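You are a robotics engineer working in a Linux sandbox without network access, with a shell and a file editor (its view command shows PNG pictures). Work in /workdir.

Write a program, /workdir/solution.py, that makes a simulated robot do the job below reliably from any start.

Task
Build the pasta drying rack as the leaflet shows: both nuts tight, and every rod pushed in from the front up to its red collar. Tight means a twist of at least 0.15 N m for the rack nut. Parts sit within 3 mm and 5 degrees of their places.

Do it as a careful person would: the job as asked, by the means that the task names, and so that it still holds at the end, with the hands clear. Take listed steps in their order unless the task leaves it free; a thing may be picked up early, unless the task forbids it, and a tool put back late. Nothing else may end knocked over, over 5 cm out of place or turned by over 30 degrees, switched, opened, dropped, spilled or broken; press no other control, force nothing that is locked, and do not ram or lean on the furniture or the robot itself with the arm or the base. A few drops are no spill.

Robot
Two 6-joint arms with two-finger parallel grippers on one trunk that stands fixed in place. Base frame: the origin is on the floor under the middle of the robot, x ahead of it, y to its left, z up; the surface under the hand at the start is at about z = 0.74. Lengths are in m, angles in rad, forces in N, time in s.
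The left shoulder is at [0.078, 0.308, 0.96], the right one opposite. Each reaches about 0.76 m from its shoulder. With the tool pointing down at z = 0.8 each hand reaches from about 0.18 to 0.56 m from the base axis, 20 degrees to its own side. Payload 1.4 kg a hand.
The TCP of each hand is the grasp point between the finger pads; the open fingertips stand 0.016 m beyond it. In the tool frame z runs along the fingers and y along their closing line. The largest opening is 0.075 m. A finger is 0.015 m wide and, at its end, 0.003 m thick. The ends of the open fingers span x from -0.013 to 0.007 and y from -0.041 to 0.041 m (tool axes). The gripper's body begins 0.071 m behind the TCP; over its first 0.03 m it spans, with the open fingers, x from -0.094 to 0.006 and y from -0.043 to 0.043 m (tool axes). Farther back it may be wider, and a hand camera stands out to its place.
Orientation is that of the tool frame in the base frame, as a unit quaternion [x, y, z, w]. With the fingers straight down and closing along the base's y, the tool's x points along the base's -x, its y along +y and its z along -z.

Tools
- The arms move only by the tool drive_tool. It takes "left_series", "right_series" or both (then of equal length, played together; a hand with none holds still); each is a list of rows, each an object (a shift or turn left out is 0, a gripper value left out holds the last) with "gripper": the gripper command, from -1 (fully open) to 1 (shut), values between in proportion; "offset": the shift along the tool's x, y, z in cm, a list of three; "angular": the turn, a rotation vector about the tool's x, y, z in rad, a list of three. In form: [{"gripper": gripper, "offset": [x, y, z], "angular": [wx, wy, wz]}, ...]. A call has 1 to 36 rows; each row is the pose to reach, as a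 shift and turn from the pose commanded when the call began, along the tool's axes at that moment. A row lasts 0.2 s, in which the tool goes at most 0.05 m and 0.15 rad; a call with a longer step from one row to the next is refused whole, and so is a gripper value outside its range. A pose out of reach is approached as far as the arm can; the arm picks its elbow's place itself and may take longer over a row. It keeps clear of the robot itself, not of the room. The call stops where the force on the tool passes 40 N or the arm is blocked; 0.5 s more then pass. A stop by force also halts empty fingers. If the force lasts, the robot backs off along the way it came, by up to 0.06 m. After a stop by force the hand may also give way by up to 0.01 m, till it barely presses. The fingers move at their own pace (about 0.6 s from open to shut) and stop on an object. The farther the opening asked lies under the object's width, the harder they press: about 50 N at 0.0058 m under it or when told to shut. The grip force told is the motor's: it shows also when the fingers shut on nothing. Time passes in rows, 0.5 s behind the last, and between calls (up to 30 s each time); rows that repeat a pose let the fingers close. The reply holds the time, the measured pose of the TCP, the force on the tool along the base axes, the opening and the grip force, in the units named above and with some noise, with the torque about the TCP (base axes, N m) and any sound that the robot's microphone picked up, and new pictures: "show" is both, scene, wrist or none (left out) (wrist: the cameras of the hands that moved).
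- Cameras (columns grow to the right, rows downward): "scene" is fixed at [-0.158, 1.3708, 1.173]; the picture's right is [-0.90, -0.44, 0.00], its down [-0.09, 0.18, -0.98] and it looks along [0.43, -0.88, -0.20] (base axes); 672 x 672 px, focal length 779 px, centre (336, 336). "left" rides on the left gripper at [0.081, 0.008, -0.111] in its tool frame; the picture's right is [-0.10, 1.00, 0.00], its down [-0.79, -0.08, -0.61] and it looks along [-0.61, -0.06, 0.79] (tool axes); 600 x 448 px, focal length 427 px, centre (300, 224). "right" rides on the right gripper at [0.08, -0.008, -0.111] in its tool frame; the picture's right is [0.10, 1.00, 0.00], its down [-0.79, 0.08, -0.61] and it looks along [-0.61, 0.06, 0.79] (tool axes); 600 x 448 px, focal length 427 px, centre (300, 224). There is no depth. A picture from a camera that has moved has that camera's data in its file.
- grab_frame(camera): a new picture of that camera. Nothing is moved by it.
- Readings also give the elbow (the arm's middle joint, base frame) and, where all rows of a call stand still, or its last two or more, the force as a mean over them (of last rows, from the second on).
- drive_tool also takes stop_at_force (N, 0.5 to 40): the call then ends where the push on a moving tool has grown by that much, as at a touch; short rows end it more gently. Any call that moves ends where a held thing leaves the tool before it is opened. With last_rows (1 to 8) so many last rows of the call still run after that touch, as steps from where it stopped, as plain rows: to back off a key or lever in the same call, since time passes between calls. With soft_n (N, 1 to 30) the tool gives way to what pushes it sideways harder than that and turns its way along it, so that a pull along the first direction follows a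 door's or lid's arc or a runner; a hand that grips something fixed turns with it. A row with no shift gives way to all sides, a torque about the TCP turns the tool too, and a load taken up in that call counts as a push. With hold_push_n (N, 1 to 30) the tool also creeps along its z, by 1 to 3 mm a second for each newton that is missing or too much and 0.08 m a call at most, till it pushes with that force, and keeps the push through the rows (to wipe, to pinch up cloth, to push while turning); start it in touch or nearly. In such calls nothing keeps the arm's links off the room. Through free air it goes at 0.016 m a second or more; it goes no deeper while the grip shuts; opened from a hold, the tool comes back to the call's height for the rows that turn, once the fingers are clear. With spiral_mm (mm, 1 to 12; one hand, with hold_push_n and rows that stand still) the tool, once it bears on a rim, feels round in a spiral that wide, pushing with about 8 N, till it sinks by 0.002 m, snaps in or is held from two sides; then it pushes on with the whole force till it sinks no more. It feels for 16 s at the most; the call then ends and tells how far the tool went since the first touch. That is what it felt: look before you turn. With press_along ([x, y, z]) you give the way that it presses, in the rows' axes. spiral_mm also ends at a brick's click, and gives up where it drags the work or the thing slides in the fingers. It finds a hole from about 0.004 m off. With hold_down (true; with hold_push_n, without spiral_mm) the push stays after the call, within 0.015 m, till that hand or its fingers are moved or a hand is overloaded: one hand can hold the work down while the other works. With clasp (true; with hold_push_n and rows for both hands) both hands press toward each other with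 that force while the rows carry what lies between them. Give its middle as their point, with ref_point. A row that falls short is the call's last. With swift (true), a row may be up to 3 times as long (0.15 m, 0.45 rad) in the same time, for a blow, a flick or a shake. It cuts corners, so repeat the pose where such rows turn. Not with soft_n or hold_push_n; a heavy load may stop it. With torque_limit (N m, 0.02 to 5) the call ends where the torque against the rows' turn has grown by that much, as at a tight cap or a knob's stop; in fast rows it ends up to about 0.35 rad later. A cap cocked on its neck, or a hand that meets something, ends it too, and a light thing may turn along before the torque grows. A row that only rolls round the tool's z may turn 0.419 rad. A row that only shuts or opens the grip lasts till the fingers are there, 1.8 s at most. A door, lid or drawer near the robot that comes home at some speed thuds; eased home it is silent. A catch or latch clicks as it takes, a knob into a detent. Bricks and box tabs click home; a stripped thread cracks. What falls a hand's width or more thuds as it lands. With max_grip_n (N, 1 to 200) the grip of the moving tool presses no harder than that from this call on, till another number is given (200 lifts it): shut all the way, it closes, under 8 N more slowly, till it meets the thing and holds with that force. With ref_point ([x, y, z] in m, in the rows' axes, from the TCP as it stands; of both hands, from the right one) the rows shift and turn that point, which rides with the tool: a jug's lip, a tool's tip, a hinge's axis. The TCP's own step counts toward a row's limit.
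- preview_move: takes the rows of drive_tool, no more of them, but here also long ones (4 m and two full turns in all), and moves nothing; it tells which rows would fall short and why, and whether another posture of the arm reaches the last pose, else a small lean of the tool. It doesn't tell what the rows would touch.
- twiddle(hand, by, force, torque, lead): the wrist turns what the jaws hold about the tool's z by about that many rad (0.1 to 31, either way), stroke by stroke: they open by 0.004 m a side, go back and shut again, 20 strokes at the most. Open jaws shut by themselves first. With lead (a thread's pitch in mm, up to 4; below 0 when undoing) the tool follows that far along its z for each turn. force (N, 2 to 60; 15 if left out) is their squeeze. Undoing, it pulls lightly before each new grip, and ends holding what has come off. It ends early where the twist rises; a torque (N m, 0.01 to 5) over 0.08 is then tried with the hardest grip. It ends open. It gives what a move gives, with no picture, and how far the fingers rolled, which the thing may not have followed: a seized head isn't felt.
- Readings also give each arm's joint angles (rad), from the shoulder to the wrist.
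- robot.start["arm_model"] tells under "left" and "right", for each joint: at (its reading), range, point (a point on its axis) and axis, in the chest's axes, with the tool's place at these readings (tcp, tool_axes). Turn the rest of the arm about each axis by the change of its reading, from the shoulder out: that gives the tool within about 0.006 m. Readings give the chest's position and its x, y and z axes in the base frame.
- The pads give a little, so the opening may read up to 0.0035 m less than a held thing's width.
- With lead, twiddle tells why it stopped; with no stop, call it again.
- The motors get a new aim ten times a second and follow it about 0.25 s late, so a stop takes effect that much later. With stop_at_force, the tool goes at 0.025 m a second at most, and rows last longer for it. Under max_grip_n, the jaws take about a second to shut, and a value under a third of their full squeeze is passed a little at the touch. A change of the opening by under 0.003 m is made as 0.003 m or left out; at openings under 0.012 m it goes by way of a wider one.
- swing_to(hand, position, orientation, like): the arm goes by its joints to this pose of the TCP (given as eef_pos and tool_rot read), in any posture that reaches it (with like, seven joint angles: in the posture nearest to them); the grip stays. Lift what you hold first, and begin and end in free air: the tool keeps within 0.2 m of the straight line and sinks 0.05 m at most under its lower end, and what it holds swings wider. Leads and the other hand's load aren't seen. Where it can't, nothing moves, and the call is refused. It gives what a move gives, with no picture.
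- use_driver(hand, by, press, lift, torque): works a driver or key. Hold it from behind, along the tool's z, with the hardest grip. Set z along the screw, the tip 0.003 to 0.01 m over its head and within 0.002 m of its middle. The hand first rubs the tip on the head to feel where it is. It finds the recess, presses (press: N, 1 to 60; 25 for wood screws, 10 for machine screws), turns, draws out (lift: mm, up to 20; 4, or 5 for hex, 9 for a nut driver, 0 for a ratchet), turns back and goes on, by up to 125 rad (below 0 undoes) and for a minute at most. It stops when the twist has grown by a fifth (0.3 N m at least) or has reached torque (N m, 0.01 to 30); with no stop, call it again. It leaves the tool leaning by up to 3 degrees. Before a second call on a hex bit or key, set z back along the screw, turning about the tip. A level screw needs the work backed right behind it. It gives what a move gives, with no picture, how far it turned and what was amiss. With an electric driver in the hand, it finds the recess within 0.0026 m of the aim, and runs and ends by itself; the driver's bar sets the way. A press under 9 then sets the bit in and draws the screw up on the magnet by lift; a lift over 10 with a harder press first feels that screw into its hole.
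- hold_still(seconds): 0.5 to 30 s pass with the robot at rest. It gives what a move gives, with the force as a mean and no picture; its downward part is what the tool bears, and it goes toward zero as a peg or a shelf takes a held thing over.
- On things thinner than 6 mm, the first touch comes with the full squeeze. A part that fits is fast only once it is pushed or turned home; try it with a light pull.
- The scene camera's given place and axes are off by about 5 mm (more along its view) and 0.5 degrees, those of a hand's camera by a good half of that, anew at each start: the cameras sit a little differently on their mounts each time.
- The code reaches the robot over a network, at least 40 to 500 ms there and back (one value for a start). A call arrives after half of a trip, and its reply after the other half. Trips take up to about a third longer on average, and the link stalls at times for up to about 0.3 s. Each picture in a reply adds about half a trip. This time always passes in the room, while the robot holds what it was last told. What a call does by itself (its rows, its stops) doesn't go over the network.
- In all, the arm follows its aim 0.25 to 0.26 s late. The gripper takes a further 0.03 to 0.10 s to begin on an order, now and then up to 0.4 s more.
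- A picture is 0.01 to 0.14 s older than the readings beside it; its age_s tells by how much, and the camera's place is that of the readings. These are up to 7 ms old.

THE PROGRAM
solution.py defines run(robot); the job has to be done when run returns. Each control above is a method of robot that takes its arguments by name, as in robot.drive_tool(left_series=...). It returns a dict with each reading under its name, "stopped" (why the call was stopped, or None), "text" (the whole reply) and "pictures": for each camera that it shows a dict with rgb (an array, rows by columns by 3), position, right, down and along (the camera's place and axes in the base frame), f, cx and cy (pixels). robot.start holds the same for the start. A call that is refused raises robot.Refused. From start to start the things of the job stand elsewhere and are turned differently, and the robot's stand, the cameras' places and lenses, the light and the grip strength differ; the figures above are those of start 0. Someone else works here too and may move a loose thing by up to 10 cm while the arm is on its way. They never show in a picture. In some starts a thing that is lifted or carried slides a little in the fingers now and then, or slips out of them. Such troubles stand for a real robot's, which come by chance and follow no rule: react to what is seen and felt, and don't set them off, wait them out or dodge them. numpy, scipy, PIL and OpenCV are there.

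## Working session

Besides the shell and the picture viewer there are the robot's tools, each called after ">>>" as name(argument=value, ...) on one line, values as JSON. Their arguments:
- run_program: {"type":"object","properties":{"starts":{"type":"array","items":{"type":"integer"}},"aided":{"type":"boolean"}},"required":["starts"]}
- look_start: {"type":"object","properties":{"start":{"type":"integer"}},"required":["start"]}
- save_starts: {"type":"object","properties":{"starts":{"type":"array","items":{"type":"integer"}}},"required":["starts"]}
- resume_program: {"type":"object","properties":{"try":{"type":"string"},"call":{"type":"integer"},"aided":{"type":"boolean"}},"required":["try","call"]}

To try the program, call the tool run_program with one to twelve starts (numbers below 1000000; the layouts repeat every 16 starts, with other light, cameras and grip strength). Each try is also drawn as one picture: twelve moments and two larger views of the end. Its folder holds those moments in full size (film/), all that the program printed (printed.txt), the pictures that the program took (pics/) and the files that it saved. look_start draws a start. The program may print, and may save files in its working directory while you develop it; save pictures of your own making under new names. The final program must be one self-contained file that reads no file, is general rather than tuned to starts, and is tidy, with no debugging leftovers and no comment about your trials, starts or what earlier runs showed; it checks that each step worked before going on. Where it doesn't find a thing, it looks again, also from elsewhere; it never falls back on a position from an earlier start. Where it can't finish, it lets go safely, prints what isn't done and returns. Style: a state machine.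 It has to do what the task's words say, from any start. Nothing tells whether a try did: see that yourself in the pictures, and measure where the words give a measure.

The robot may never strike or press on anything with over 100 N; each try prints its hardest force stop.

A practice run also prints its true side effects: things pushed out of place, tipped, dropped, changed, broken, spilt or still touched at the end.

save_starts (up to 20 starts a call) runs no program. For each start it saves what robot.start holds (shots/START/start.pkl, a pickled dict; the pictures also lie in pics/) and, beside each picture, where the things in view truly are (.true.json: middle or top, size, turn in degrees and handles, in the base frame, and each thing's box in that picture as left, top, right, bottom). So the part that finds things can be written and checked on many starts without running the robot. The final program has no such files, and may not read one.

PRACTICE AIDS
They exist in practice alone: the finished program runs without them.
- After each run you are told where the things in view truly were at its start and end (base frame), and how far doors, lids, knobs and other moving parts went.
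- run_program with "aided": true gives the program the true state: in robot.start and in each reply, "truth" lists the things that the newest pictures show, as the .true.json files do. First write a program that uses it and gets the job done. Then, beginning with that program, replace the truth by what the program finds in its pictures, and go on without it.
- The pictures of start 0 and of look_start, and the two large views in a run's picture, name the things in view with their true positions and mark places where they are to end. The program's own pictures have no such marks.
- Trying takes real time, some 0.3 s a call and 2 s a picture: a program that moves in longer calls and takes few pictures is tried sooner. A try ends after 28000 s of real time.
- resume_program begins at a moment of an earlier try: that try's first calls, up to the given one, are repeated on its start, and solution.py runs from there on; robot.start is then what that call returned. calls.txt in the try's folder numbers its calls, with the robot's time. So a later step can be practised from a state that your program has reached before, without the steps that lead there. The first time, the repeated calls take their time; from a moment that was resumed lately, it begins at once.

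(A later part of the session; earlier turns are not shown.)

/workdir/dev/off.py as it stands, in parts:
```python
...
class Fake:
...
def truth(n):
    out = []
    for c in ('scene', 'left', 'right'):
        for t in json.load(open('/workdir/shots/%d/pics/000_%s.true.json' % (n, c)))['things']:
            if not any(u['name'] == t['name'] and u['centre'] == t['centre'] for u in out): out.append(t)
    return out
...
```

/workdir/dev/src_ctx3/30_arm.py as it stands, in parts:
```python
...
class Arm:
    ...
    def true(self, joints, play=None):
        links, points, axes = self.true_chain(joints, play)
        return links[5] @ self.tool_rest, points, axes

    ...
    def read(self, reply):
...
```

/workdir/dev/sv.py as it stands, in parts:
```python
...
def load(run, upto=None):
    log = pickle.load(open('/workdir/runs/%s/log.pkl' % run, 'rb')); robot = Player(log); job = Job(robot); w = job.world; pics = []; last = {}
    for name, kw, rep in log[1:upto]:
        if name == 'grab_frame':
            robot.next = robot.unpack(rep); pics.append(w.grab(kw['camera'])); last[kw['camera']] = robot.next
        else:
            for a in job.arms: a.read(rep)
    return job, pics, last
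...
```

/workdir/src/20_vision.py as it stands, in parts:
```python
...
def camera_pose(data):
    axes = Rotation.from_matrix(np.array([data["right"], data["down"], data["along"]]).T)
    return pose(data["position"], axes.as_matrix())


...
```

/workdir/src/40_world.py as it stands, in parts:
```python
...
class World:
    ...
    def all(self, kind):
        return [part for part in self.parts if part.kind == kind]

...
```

```bash
cd /workdir; cat src/20_vision.py
```

```text
# ---------------------------------------------------------------- pictures and outlines

def likeness(colours, kind):
    """How well white-balanced colours fit a material, from 0 to 1."""
    red, green, blue = (colours[..., i] + 3 for i in range(3))
    warm, yellow = np.log(red / green), np.log(green / blue)
    if kind == "wood":
        return ramp(yellow, 0.15, 0.3) * ramp(warm, 0.05, 0.12) * ramp(warm - yellow, 0.15, 0.0)
    if kind == "brown":
        return (ramp(warm, 0.05, 0.18) * ramp(warm - yellow, -0.12, 0.0) * ramp(red, 190, 150)
                * ramp(warm - yellow, 0.8, 0.6))
    if kind == "red":
        return ramp(warm, 0.5, 0.75) * ramp(warm - yellow, 0.35, 0.55)
    if kind == "green":
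        return ramp(warm, -0.15, -0.35) * ramp(yellow, -0.05, 0.05)
    if kind == "greenish":
        return ramp(warm, 0.06, -0.15) * ramp(green, 150, 110)
    return ramp(np.abs(warm), 0.2, 0.1) * ramp(np.abs(yellow), 0.25, 0.15) * ramp(green, 115, 85)


def camera_pose(data):
    axes = Rotation.from_matrix(np.array([data["right"], data["down"], data["along"]]).T)
    return pose(data["position"], axes.as_matrix())


class Picture:
    def __init__(self, camera, data, cast=1.0):
        self.camera = camera
        self.focal = data["f"]
        self.centre = np.array([data["cx"], data["cy"]]) - 0.5
        self.told = self.frame = camera_pose(data)
        self.posture = None
        self.image = (np.asarray(data["rgb"]) / cast).astype(np.float32)
        self.depth = np.zeros(self.image.shape[:2], np.float32)

    def colour_cast(self):
        """The tint of the white table top."""
        grid = np.mgrid[0.22:0.6:0.004, -0.5:0.5:0.004, TABLE:TABLE + 1].T[0]
        colours = self.sample(self.project(apply(inverse(self.frame), grid)), self.image).reshape(-1, 3)
        top = colours.max(1)
        grey = colours[(colours.min(1) > 0.75 * top) & (top > 90) & (top < 252)]
        if len(grey) < 100:
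            return 1.0
        grey = grey[grey[:, 2] >= np.percentile(grey[:, 2], 60)]
        return np.median(grey / grey.mean(1, keepdims=True), 0)

    def project(self, points):
        """Pixels of points that are given in the camera's axes."""
        return self.centre + self.focal * points[..., :2] / np.maximum(points[..., 2:], 1e-3)

    def sample(self, pixels, layer):
        return cv2.remap(layer, pixels.astype(np.float32), None, cv2.INTER_LINEAR)

    def is_free(self, pixels, depths):
        """Whether what lies at these pixels and depths is in the picture and not behind the robot."""
        column, row = (np.clip(pixels[..., i].round().astype(int), 0, self.depth.shape[1 - i] - 1) for i in range(2))
        return (self.depth[row, column] > depths) & (depths > 0.03)

    def mask_out(self, hulls):
        """Notes for each pixel how near the robot comes in it."""
        self.depth[:] = 0
        self.depth[2:-2, 2:-2] = 10
        for points in hulls:
            points = apply(inverse(self.frame), points)
            front, back = points[points[:, 2] > 0.02], points[points[:, 2] <= 0.02]
            if len(front):
                share = (front[:, None, 2:] - 0.02) / (front[:, None, 2:] - back[:, 2:])
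                cut = (front[:, None] + share * (back - front[:, None])).reshape(-1, 3)
                outline = cv2.convexHull(self.project(np.vstack([front, cut])).round().astype(np.int32))
                covered = cv2.fillConvexPoly(np.zeros(self.depth.shape, np.uint8), outline, 1) > 0
                self.depth[covered] = np.minimum(self.depth[covered], points[:, 2].min())
        self.depth = cv2.erode(self.depth, np.ones((7, 7), np.uint8))

    def find_edges(self, pixels, depths, normals, shape, reaches):
        """Offsets and scores of the best edges of a material along each normal, within its reach."""
        reach = np.ceil(reaches.max())
        along = np.arange(-reach - 4, reach + 4.01, 0.5)
        line = pixels[:, None] + along[:, None] * normals[:, None]
        tangents = normals[:, None, ::-1] * [1, -1]
        colours = sum(self.sample(line + k * tangents, self.image) for k in (-1.5, 0, 1.5)) / 3
        colours = cv2.GaussianBlur(colours, (5, 1), 1.0)
        slope = np.linalg.norm(colours[:, 9:-7] - colours[:, 7:-9], axis=2)
        alike = likeness(colours, shape.kind)
        score = ramp(slope / (colours[:, 8:-8].mean(2) + 20), 0.02, 0.2) ** 0.5
        score *= (alike[:, 1:-15] + alike[:, 3:-13]) / 2
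        if shape.outer:
            score *= 1 - 0.45 * (alike[:, 15:-1] + alike[:, 13:-3])
        else:
            score *= colours[:, 4:-12].mean(2) > colours[:, 12:-4].mean(2)
        peak = np.zeros(slope.shape, bool)
        peak[:, 1:-1] = (slope[:, 1:-1] >= slope[:, :-2]) & (slope[:, 1:-1] > slope[:, 2:])
        peak &= slope >= 0.6 * cv2.dilate(slope, np.ones((1, 11), np.uint8))
        peak &= self.is_free(line[:, 8:-8], depths[:, None]) & (np.abs(along[8:-8]) <= reaches[:, None] + 1)
        fine = np.zeros_like(slope)
        bend = np.minimum(slope[:, :-2] - 2 * slope[:, 1:-1] + slope[:, 2:], -1e-6)
        fine[:, 1:-1] = 0.25 * (slope[:, :-2] - slope[:, 2:]) / bend
        best = np.argsort(-score * peak, 1)[:, :4]
        return (np.take_along_axis(along[8:-8] + fine * peak, best, 1),
                np.take_along_axis(score * peak, best, 1))


class Shape:
    """A piece of a part. outline(eye) gives edge points, their directions and outward directions."""
    outer = True
    half = None

    def __init__(self, kind, frame):
        self.kind, self.frame = kind, frame

    def hides(self, eye, points):
        rays = points - eye + 1e-12
        near, far = (-self.half - eye) / rays, (self.half - eye) / rays
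        enter, leave = np.minimum(near, far).max(1), np.maximum(near, far).min(1)
        return (enter < leave) & (leave > 0) & (enter < 1 - 0.002 / np.linalg.norm(rays, axis=1))

    def distance(self, points):
        excess = np.abs(points) - self.half
        return np.linalg.norm(np.maximum(excess, 0), axis=1) + np.minimum(excess.max(1), 0)

    def cloud(self):
        ticks = [np.linspace(-h, h, int(2 * h / 0.012) + 2) for h in self.half]
        points = np.array(list(itertools.product(*ticks)))
        return points[(np.abs(np.abs(points) - self.half) < 1e-9).sum(1) >= 2]


class Box(Shape):
    """The sides of a glossy box mirror the table, so only the edges of its top count."""

    def __init__(self, kind, size, centre=(0, 0, 0), bevel=0.0015, spacing=0.007, glossy=False):
        super().__init__(kind, pose(centre))
        self.half, self.bevel, self.spacing, self.glossy = np.array(size) / 2, bevel, spacing, glossy

    def outline(self, eye):
        pieces = []
        for k, a, b in itertools.product(range(3), (-1, 1), (-1, 1)):
            i, j = (k + 1) % 3, (k + 2) % 3
            along, out = np.eye(3)[k], a * np.eye(3)[i] + b * np.eye(3)[j]
            middle = out * (self.half - self.bevel)
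            facing = (out * eye - self.half)[[i, j]] / norm(eye - middle)
            if facing.min() > 0 or facing.max() < 0.12 or (self.glossy and out[2] <= 0):
                continue
            normal = unit(cross(along, middle - eye))
            normal *= np.sign(normal @ out)
            count = max(4, int(2 * self.half[k] / self.spacing))
            steps = np.linspace(-1, 1, count)[:, None] * (self.half[k] - 0.003)
            pieces.append((middle + self.bevel * normal + steps * along,
                           np.tile(along, (count, 1)), np.tile(normal, (count, 1))))
        return pieces


class Cylinder(Shape):
    def __init__(self, kind, radius, low, high, axes=None, bevel=0.0):
        super().__init__(kind, pose(rotation=axes) @ pose((0, 0, (low + high) / 2)))
        self.radius, self.bevel = radius, bevel
        self.half = np.array([0.9 * radius, 0.9 * radius, (high - low) / 2])

    def outline(self, eye):
        toward, half = heading(eye), self.half[2]
        wide = np.arccos(min(1, self.radius / (np.hypot(*eye[:2]) + 1e-9)))
        count = max(3, int(half / 0.0035))
        heights = np.linspace(-1, 1, count)[:, None] * (half - min(0.003, half / 2))
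        pieces = []
        for angle in (toward - wide, toward + wide):
            out = np.tile([np.cos(angle), np.sin(angle), 0], (count, 1))
            pieces.append((out * self.radius + heights * EZ, np.tile(EZ, (count, 1)), out))
        for end in (-1, 1):
            facing = end * eye[2] > half
            angles = toward + (np.linspace(wide + 0.4, 2 * np.pi - wide - 0.4, 9) if facing
                               else np.linspace(-wide, wide, 7) * 0.7)
            out = np.stack([np.cos(angles), np.sin(angles), 0 * angles], 1)
            pieces.append((out * (self.radius - self.bevel) + end * half * EZ, cross(EZ, out), out + end * EZ))
        return pieces


class Opening(Shape):
    """The rims of a row of holes, square or round, along x in a face whose normal is the frame's z."""
    outer = False

    def __init__(self, kind, width, frame, places, square=False):
        super().__init__(kind, frame)
        angles = np.repeat(np.arange(4), 5) * np.pi / 2 if square else np.arange(8) * np.pi / 4
        self.out = np.stack([np.cos(angles), np.sin(angles), 0 * angles], 1)
        self.rim = self.out * width / 2
        if square:
            self.rim += np.tile(np.linspace(-0.32, 0.32, 5), 4)[:, None] * width * cross(EZ, self.out)
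        self.middles, self.width = np.outer(places, EX), width
        self.steepest = 0.3 if square else 0.62

    def outline(self, eye):
        return [(middle + self.rim, cross(EZ, self.out), -self.out) for middle in self.middles
                if unit(eye - middle)[2] > self.steepest and norm(eye - middle) < 45 * self.width]


class Fingers(Shape):
    """The outline of the fully open fingers, in the tool's axes, as the hand's own camera sees it."""
    EDGES = np.array([((-0.0657, 0.0429, -0.035), (-0.0302, 0.0404, 0.003)),
                      ((0.0006, 0.0441, 0.0169), (0.0002, 0.0481, -0.0036)),
                      ((0.0002, 0.0481, -0.0036), (0.0011, 0.0608, -0.0364))])

    def outline(self, eye):
        return [(np.linspace(*edge * [1, sign, 1], 16)[2:-2], np.tile((edge[1] - edge[0]) * [1, sign, 1], (12, 1)),
                 np.tile(out * sign * EY, (12, 1))) for sign in (-1, 1) for edge, out in zip(self.EDGES, (-1, 1, 1))]


def shapes_of(kind):
    """Base, beam, rest and rod have their origin in the middle and their length along x; a post has it
    at its shoulder and a nut at its foot, with z up."""
    lengthwise = turn(np.pi / 2 * EY)
    if kind == "base":
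        return [Box("brown", BASE_SIZE, bevel=0.001, glossy=True),
                Opening("brown", SOCKET, pose(BASE_SIZE[2] / 2 * EZ), (-HALF_SPAN, HALF_SPAN), square=True)]
    if kind == "beam":
        shapes = [Box("wood", BEAM_SIZE)]
        for quarter in range(4):
            places, width, depth = (HOLES, HOLE_WIDTH, BEAM_SIZE[1]) if quarter % 2 else (
                (-HALF_SPAN, HALF_SPAN), BORE_WIDTH, BEAM_SIZE[2])
            face = pose(rotation=turn(quarter * np.pi / 2 * EX)) @ pose((depth / 2 - CHAMFER) * EZ)
            shapes.append(Opening("wood", width, face, places))
        return shapes
    if kind == "fingers":
        return [Fingers("dark", np.eye(4))]
    if kind == "rest":
        return [Box("dark", REST_SIZE)]
    if kind == "post":
        return [Box("wood", (POST_SIDE, POST_SIDE, POST_LENGTH), (0, 0, POST_LENGTH / 2), 0.002, 0.005),
                Box("wood", (TENON_SIDE, TENON_SIDE, TENON_LENGTH), (0, 0, -TENON_LENGTH / 2), 0.0015, 0.003),
                Cylinder(None, STUD_RADIUS, POST_LENGTH, POST_LENGTH + STUD_LENGTH)]
    if kind == "nut":
        return [Cylinder("greenish", NUT_RADIUS, 0.0053, 0.017), Cylinder("greenish", 0.0097, 0, 0.004),
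                Cylinder(None, 0.008, 0.017, NUT_HEIGHT)]
    return [Cylinder("wood", ROD_RADIUS, -ROD_HALF, ROD_HALF, lengthwise, 0.001),
            Cylinder("red", COLLAR_RADIUS, COLLAR_BACK, COLLAR_FRONT, lengthwise)]


ROBOT_STAND = [Box(None, (0.26, 0.9, 0.08), (0.035, 0, 0.82)), Box(None, (0.09, 0.09, 0.8), (-0.05, 0, 1.25))]
STAND_CLOUD = np.vstack([apply(solid.frame, solid.cloud()) for solid in ROBOT_STAND])
```

```bash
cd /workdir; ls; ls shots | tr '\n' ' '; cat dev/off.py; cat dev/pl3.py | head -30; cat dev/ed.py; python3 -c "
import json
for t in json.load(open('shots/5/pics/000_scene.true.json')) if isinstance(json.load(open('shots/5/pics/000_scene.true.json')),list) else json.load(open('shots/5/pics/000_scene.true.json'))['things']: print({k:v for k,v in t.items() if k!='box'})
" 2>&1 | cut -c1-200
```

```text
__pycache__
dev
pics
runs
shots
solution.py
src
start0
0 1 10 11 12 13 14 15 2 3 4 5 6 7 8 9 """offline helpers: exec the sources, build a Job with true part poses for a saved start"""
import glob, json, pickle, sys
for f in sorted(glob.glob('/workdir/src/*.py')): exec(compile(open(f).read(), f, 'exec'))
np.set_printoptions(precision=4, suppress=True, linewidth=170)
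def dbg(*a): pass
def mm(v): return (np.asarray(v) * 1000).round(1)
def dg(v): return np.degrees(v).round(1)
class Fake:
    def __init__(s, n): s.start = pickle.load(open('/workdir/shots/%d/start.pkl' % n, 'rb'))
def truth(n):
    out = []
    for c in ('scene', 'left', 'right'):
        for t in json.load(open('/workdir/shots/%d/pics/000_%s.true.json' % (n, c)))['things']:
            if not any(u['name'] == t['name'] and u['centre'] == t['centre'] for u in out): out.append(t)
    return out
def true_job(n):
    job = Job(Fake(n)); w = job.world; z = np.zeros(6)
    for t in truth(n):
        c, yaw = t['centre'], t['yaw'] * DEG
        k = {'rack base': 'base', 'rack beam': 'beam', 'rack post': 'post', 'rack nut': 'nut', 'drying rod': 'rod', 'post rest': 'rest'}.get(t['name'])
        if not k: continue
        p = next(p for p in w.all(k) if p.frame is None)
        if k in ('base', 'beam', 'rest'): yaw = np.pi / 2 + wrap(yaw - np.pi / 2, np.pi)
        if k == 'rod': yaw = wrap(yaw + np.pi / 2, np.pi)
        w.put(p, flat(c[0], c[1], {'post': 0.766, 'nut': 0.74}.get(k, c[2]), yaw), z)
    return job
exec(open('/workdir/dev/off.py').read())
def built(n):
    job = true_job(n); w = job.world; z = np.zeros(6)
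    for post, end in zip(job.posts, (1, -1)): w.put(post, job.socket(end), z, job.base)
    w.put(job.beam, job.beam_seat(), z, job.base)
    return job
if __name__ == '__main__':
  for n in range(16):
    job = built(n)
    for post in job.posts:
        seat = pose(apply(job.world.where(post), (POST_LENGTH + BEAM_SIZE[2]) * EZ))
        for arm in job.arms:
            if arm.sign * (seat[1, 3] - job.base.frame[1,3]) < 0 and abs(seat[1,3]) > 0.1: continue
            line = '%2d %-5s (%.2f %.2f) ' % (n, arm.side, *seat[:2, 3])
            space = job.room(arm, 0.036, ignore=job.nuts)
            for pitch in (0, 12, 25, 38):
                g = pose((0, 0, 0.012), hand_axes(0, pitch * DEG)) @ pose((0.002, 0, -0.0095))
                s = ''
                for yaw in heading(seat[:3, 3] - arm.points[0]) + np.arange(90, -91, -15) * DEG:
                    tool = seat @ pose(rotation=turn(yaw * EZ)) @ g
                    f = job.reach(space, [tool, shifted(tool, 0.025 * EZ)], -0.003)
                    s += '.' if not f else str(min(9, int(f[1] * 3)))
                line += ' %d:%s' % (pitch, s)
            print(line)
def sub(path, old, new, count=1):
    s = open(path).read(); assert old in s, (path, old); open(path, 'w').write(s.replace(old, new, count))
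def between(path, a, b, new):
    s = open(path).read(); i = s.index(a); j = s.index(b, i) if b else len(s); open(path, 'w').write(s[:i] + new + s[j:])
{'name': 'rack base', 'centre': [0.368, 0.14, 0.754], 'size': [0.43, 0.11, 0.028], 'yaw': -90.0, 'tilt': 0, 'foot_top_z': [0.74, 0.768]}
{'name': 'rack post', 'centre': [0.587, 0.223, 0.87], 'size': [0.026, 0.026, 0.244], 'yaw': -107.0, 'tilt': 0, 'foot_top_z': [0.748, 0.992]}
{'name': 'rack post', 'centre': [0.534, 0.051, 0.87], 'size': [0.026, 0.026, 0.244], 'yaw': -107.0, 'tilt': 0, 'foot_top_z': [0.748, 0.992]}
{'name': 'rack beam', 'centre': [0.243, 0.123, 0.752], 'size': [0.41, 0.03, 0.024], 'yaw': -100.0, 'tilt': 0, 'foot_top_z': [0.74, 0.764]}
{'name': 'drying rod', 'centre': [0.369, 0.548, 0.759], 'size': [0.017, 0.017, 0.24], 'yaw': -79.0, 'tilt': 90, 'foot_top_z': [0.749, 0.769]}
{'name': 'drying rod', 'centre': [0.376, 0.514, 0.759], 'size': [0.017, 0.017, 0.24], 'yaw': -79.0, 'tilt': 90, 'foot_top_z': [0.749, 0.769]}
{'name': 'drying rod', 'centre': [0.382, 0.482, 0.759], 'size': [0.017, 0.017, 0.24], 'yaw': -79.0, 'tilt': 90, 'foot_top_z': [0.749, 0.769]}
{'name': 'drying rod', 'centre': [0.388, 0.449, 0.759], 'size': [0.017, 0.017, 0.24], 'yaw': -79.0, 'tilt': 90, 'foot_top_z': [0.749, 0.769]}
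{'name': 'drying rod', 'centre': [0.439, -0.142, 0.759], 'size': [0.017, 0.017, 0.24], 'yaw': -106.0, 'tilt': 90, 'foot_top_z': [0.749, 0.769]}
{'name': 'drying rod', 'centre': [0.43, -0.173, 0.759], 'size': [0.017, 0.017, 0.24], 'yaw': -106.0, 'tilt': 90, 'foot_top_z': [0.749, 0.769]}
{'name': 'drying rod', 'centre': [0.421, -0.205, 0.759], 'size': [0.017, 0.017, 0.24], 'yaw': -106.0, 'tilt': 90, 'foot_top_z': [0.749, 0.769]}
{'name': 'drying rod', 'centre': [0.413, -0.237, 0.759], 'size': [0.017, 0.017, 0.24], 'yaw': -106.0, 'tilt': 90, 'foot_top_z': [0.749, 0.769]}
{'name': 'drying rod', 'centre': [0.403, -0.27, 0.759], 'size': [0.017, 0.017, 0.24], 'yaw': -106.0, 'tilt': 90, 'foot_top_z': [0.749, 0.769]}
{'name': 'rack nut', 'centre': [0.198, 0.451, 0.75], 'size': [0.028, 0.028, 0.02], 'yaw': -92.0, 'tilt': 0, 'foot_top_z': [0.74, 0.76]}
{'name': 'rack nut', 'centre': [0.251, -0.18, 0.75], 'size': [0.028, 0.028, 0.02], 'yaw': -77.0, 'tilt': 0, 'foot_top_z': [0.74, 0.76]}
{'name': 'rod cradle', 'centre': [0.421, -0.206, 0.75], 'size': [0.175, 0.16, 0.02], 'yaw': -106.0, 'tilt': 0, 'foot_top_z': [0.74, 0.76]}
```

View /workdir/shots/5/pics/000_scene.png

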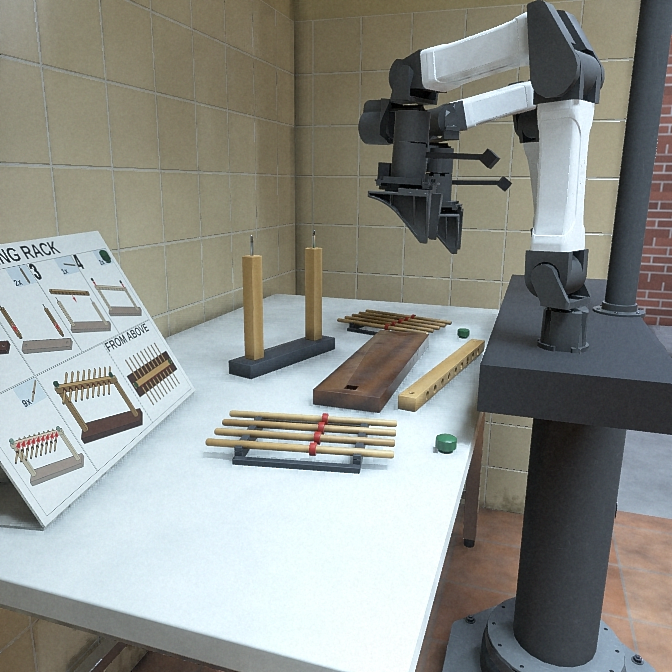

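```bash
cd /workdir; python3 - <<'E'
exec(open('dev/off.py').read())
for n in range(16):
    print(n, [(t['name'][:9], t['centre'][:2], t['yaw']) for t in truth(n) if t['name'] not in ('rack post','drying rod','rack beam')])
print({t['name']:t['size'] for n in range(16) for t in truth(n)})
E
python3 - <<'E'
import cv2, numpy as np
ims=[cv2.resize(cv2.imread('/workdir/shots/%d/pics/000_scene.png'%n)[150:600,0:520],None,fx=0.6,fy=0.6,interpolation=cv2.INTER_AREA) for n in range(16)]
cv2.imwrite('/tmp/all.png', np.vstack([np.hstack(ims[i*4:i*4+4]) for i in range(4)]))
E
```

```text
0 [('rack base', [0.381, -0.014], 89.0), ('rack nut', [0.253, 0.316], -93.0), ('rod cradl', [0.479, 0.324], -105.0), ('rod cradl', [0.416, -0.374], -105.0)]
1 [('rack base', [0.381, 0.093], -89.0), ('rack nut', [0.214, 0.418], 84.0), ('rack nut', [0.211, -0.165], -74.0), ('rod cradl', [0.415, -0.274], -101.0)]
2 [('rack base', [0.447, 0.044], -91.0), ('rack nut', [0.326, 0.309], -125.0), ('rack nut', [0.341, -0.247], -88.0), ('rod cradl', [0.465, 0.423], -98.0)]
3 [('rack base', [0.475, 0.031], -89.0), ('rack nut', [0.329, 0.3], -79.0), ('rack nut', [0.313, -0.265], -97.0), ('rod cradl', [0.496, -0.321], -82.0)]
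4 [('rack base', [0.47, 0.021], -85.0), ('rack nut', [0.344, 0.312], -88.0), ('rack nut', [0.389, -0.234], 46.0), ('rod cradl', [0.473, -0.381], -91.0)]
5 [('rack base', [0.368, 0.14], -90.0), ('rack nut', [0.198, 0.451], -92.0), ('rack nut', [0.251, -0.18], -77.0), ('rod cradl', [0.421, -0.206], -106.0)]
6 [('rack base', [0.395, 0.039], -92.0), ('rack nut', [0.227, 0.335], -93.0), ('rack nut', [0.279, -0.17], -102.0), ('rod cradl', [0.382, 0.415], -73.0)]
7 [('rack base', [0.377, -0.053], -101.0), ('rack nut', [0.23, 0.258], -68.0), ('rack nut', [0.218, -0.356], -121.0), ('rod cradl', [0.435, 0.292], -82.0)]
8 [('rack base', [0.392, 0.006], -86.0), ('rack nut', [0.291, 0.293], -115.0), ('rack nut', [0.266, -0.25], -114.0), ('post rest', [0.548, -0.036], -86.0)]
9 [('rack base', [0.442, 0.152], 94.0), ('rack nut', [0.288, 0.45], -78.0), ('rack nut', [0.297, -0.151], -102.0), ('post rest', [0.618, 0.124], -110.0)]
10 [('rack base', [0.474, 0.03], -89.0), ('rack nut', [0.375, 0.22], 28.0), ('rack nut', [0.375, -0.291], 158.0), ('rod cradl', [0.533, 0.368], -89.0)]
11 [('rack base', [0.471, 0.001], -88.0), ('rack nut', [0.315, 0.245], 73.0), ('rack nut', [0.361, -0.328], -60.0), ('rod cradl', [0.541, 0.333], -103.0)]
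12 [('rack base', [0.383, 0.125], 91.0), ('rack nut', [0.26, 0.415], -112.0), ('rod cradl', [0.418, -0.234], -100.0), ('post rest', [0.531, 0.037], -109.0)]
13 [('rack base', [0.373, 0.001], -87.0), ('rack nut', [0.234, 0.292], -71.0), ('rod cradl', [0.416, 0.384], -108.0), ('rod cradl', [0.393, -0.348], -91.0)]
14 [('rack base', [0.498, 0.167], -91.0), ('rack nut', [0.386, 0.42], -89.0), ('rack nut', [0.41, -0.14], -98.0), ('post rest', [0.64, 0.071], -96.0)]
15 [('rack base', [0.508, -0.013], -89.0), ('rack nut', [0.373, 0.258], -109.0), ('rack nut', [0.353, -0.294], -152.0), ('rod cradl', [0.563, 0.362], -104.0)]
{'rack base': [0.43, 0.11, 0.028], 'rack post': [0.026, 0.026, 0.244], 'rack beam': [0.41, 0.03, 0.024], 'drying rod': [0.017, 0.017, 0.24], 'rack nut': [0.028, 0.028, 0.02], 'rod cradle': [0.142, 0.16, 0.02], 'post rest': [0.26, 0.056, 0.026]}
```

View /tmp/all.png

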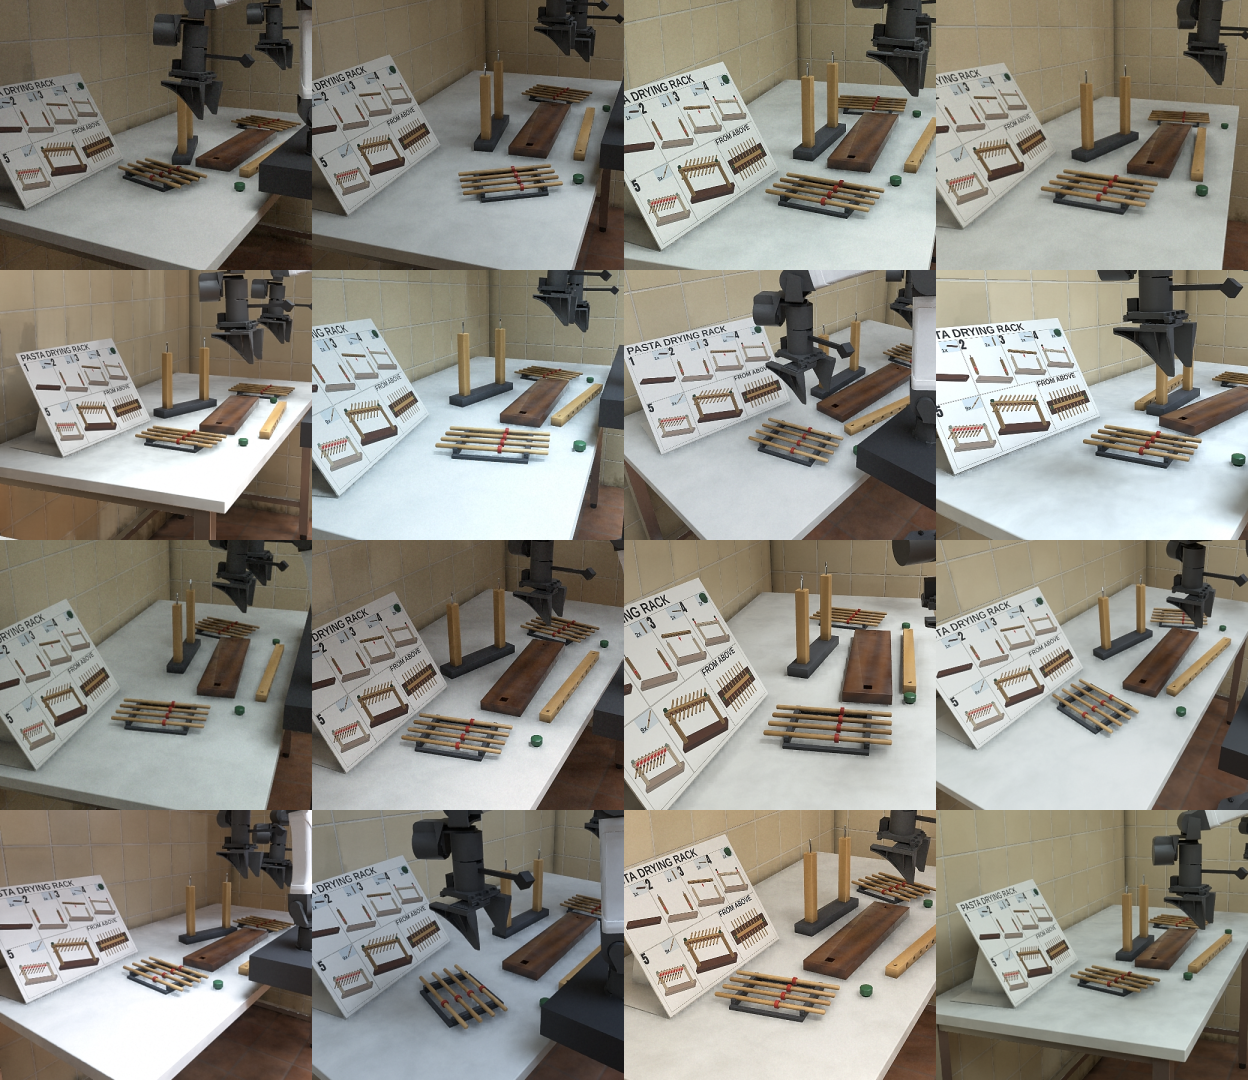

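```bash
cd /workdir; python3 - <<'E'
exec(open('dev/off.py').read())
px={5:[(44,525),(194,392)], 0:[(45/0.6,215/0.6+150),(120/0.6,150/0.6+150)], 7:[((940-936)/0.6,(487-270)/0.6+150),((1100-936)/0.6,(418-270)/0.6+150)], 10:[((650-624)/0.6,(797-540)/0.6+150),((765-624)/0.6,(697-540)/0.6+150)], 14:[((695-624)/0.6,(1050-810)/0.6+150),((775-624)/0.6,(955-810)/0.6+150)], 13:[((345-312)/0.6,(1020-810)/0.6+150),((445-312)/0.6,(945-810)/0.6+150)]}
for n,ps in px.items():
    d=Fake(n).start['pictures']['scene']; T=camera_pose(d); out=[]
    for u,v in ps:
        r=T[:3,:3]@np.array([(u-d['cx'])/d['f'],(v-d['cy'])/d['f'],1]); out.append((T[:3,3]+r*(0.74-T[2,3])/r[2])[:2].round(2))
    print(n,out,[t['centre'] for t in truth(n) if t['name']=='rack base'])
E
```

```text
5 [array([0.57, 0.77]), array([0.65, 0.35])] [[0.368, 0.14, 0.754]]
0 [array([0.58, 0.66]), array([0.73, 0.16])] [[0.381, -0.014, 0.754]]
7 [array([0.66, 0.63]), array([0.64, 0.19])] [[0.377, -0.053, 0.754]]
10 [array([0.79, 0.6 ]), array([0.71, 0.24])] [[0.474, 0.03, 0.754]]
14 [array([0.59, 0.73]), array([0.66, 0.33])] [[0.498, 0.167, 0.754]]
13 [array([0.58, 0.59]), array([0.66, 0.19])] [[0.373, 0.001, 0.754]]
```

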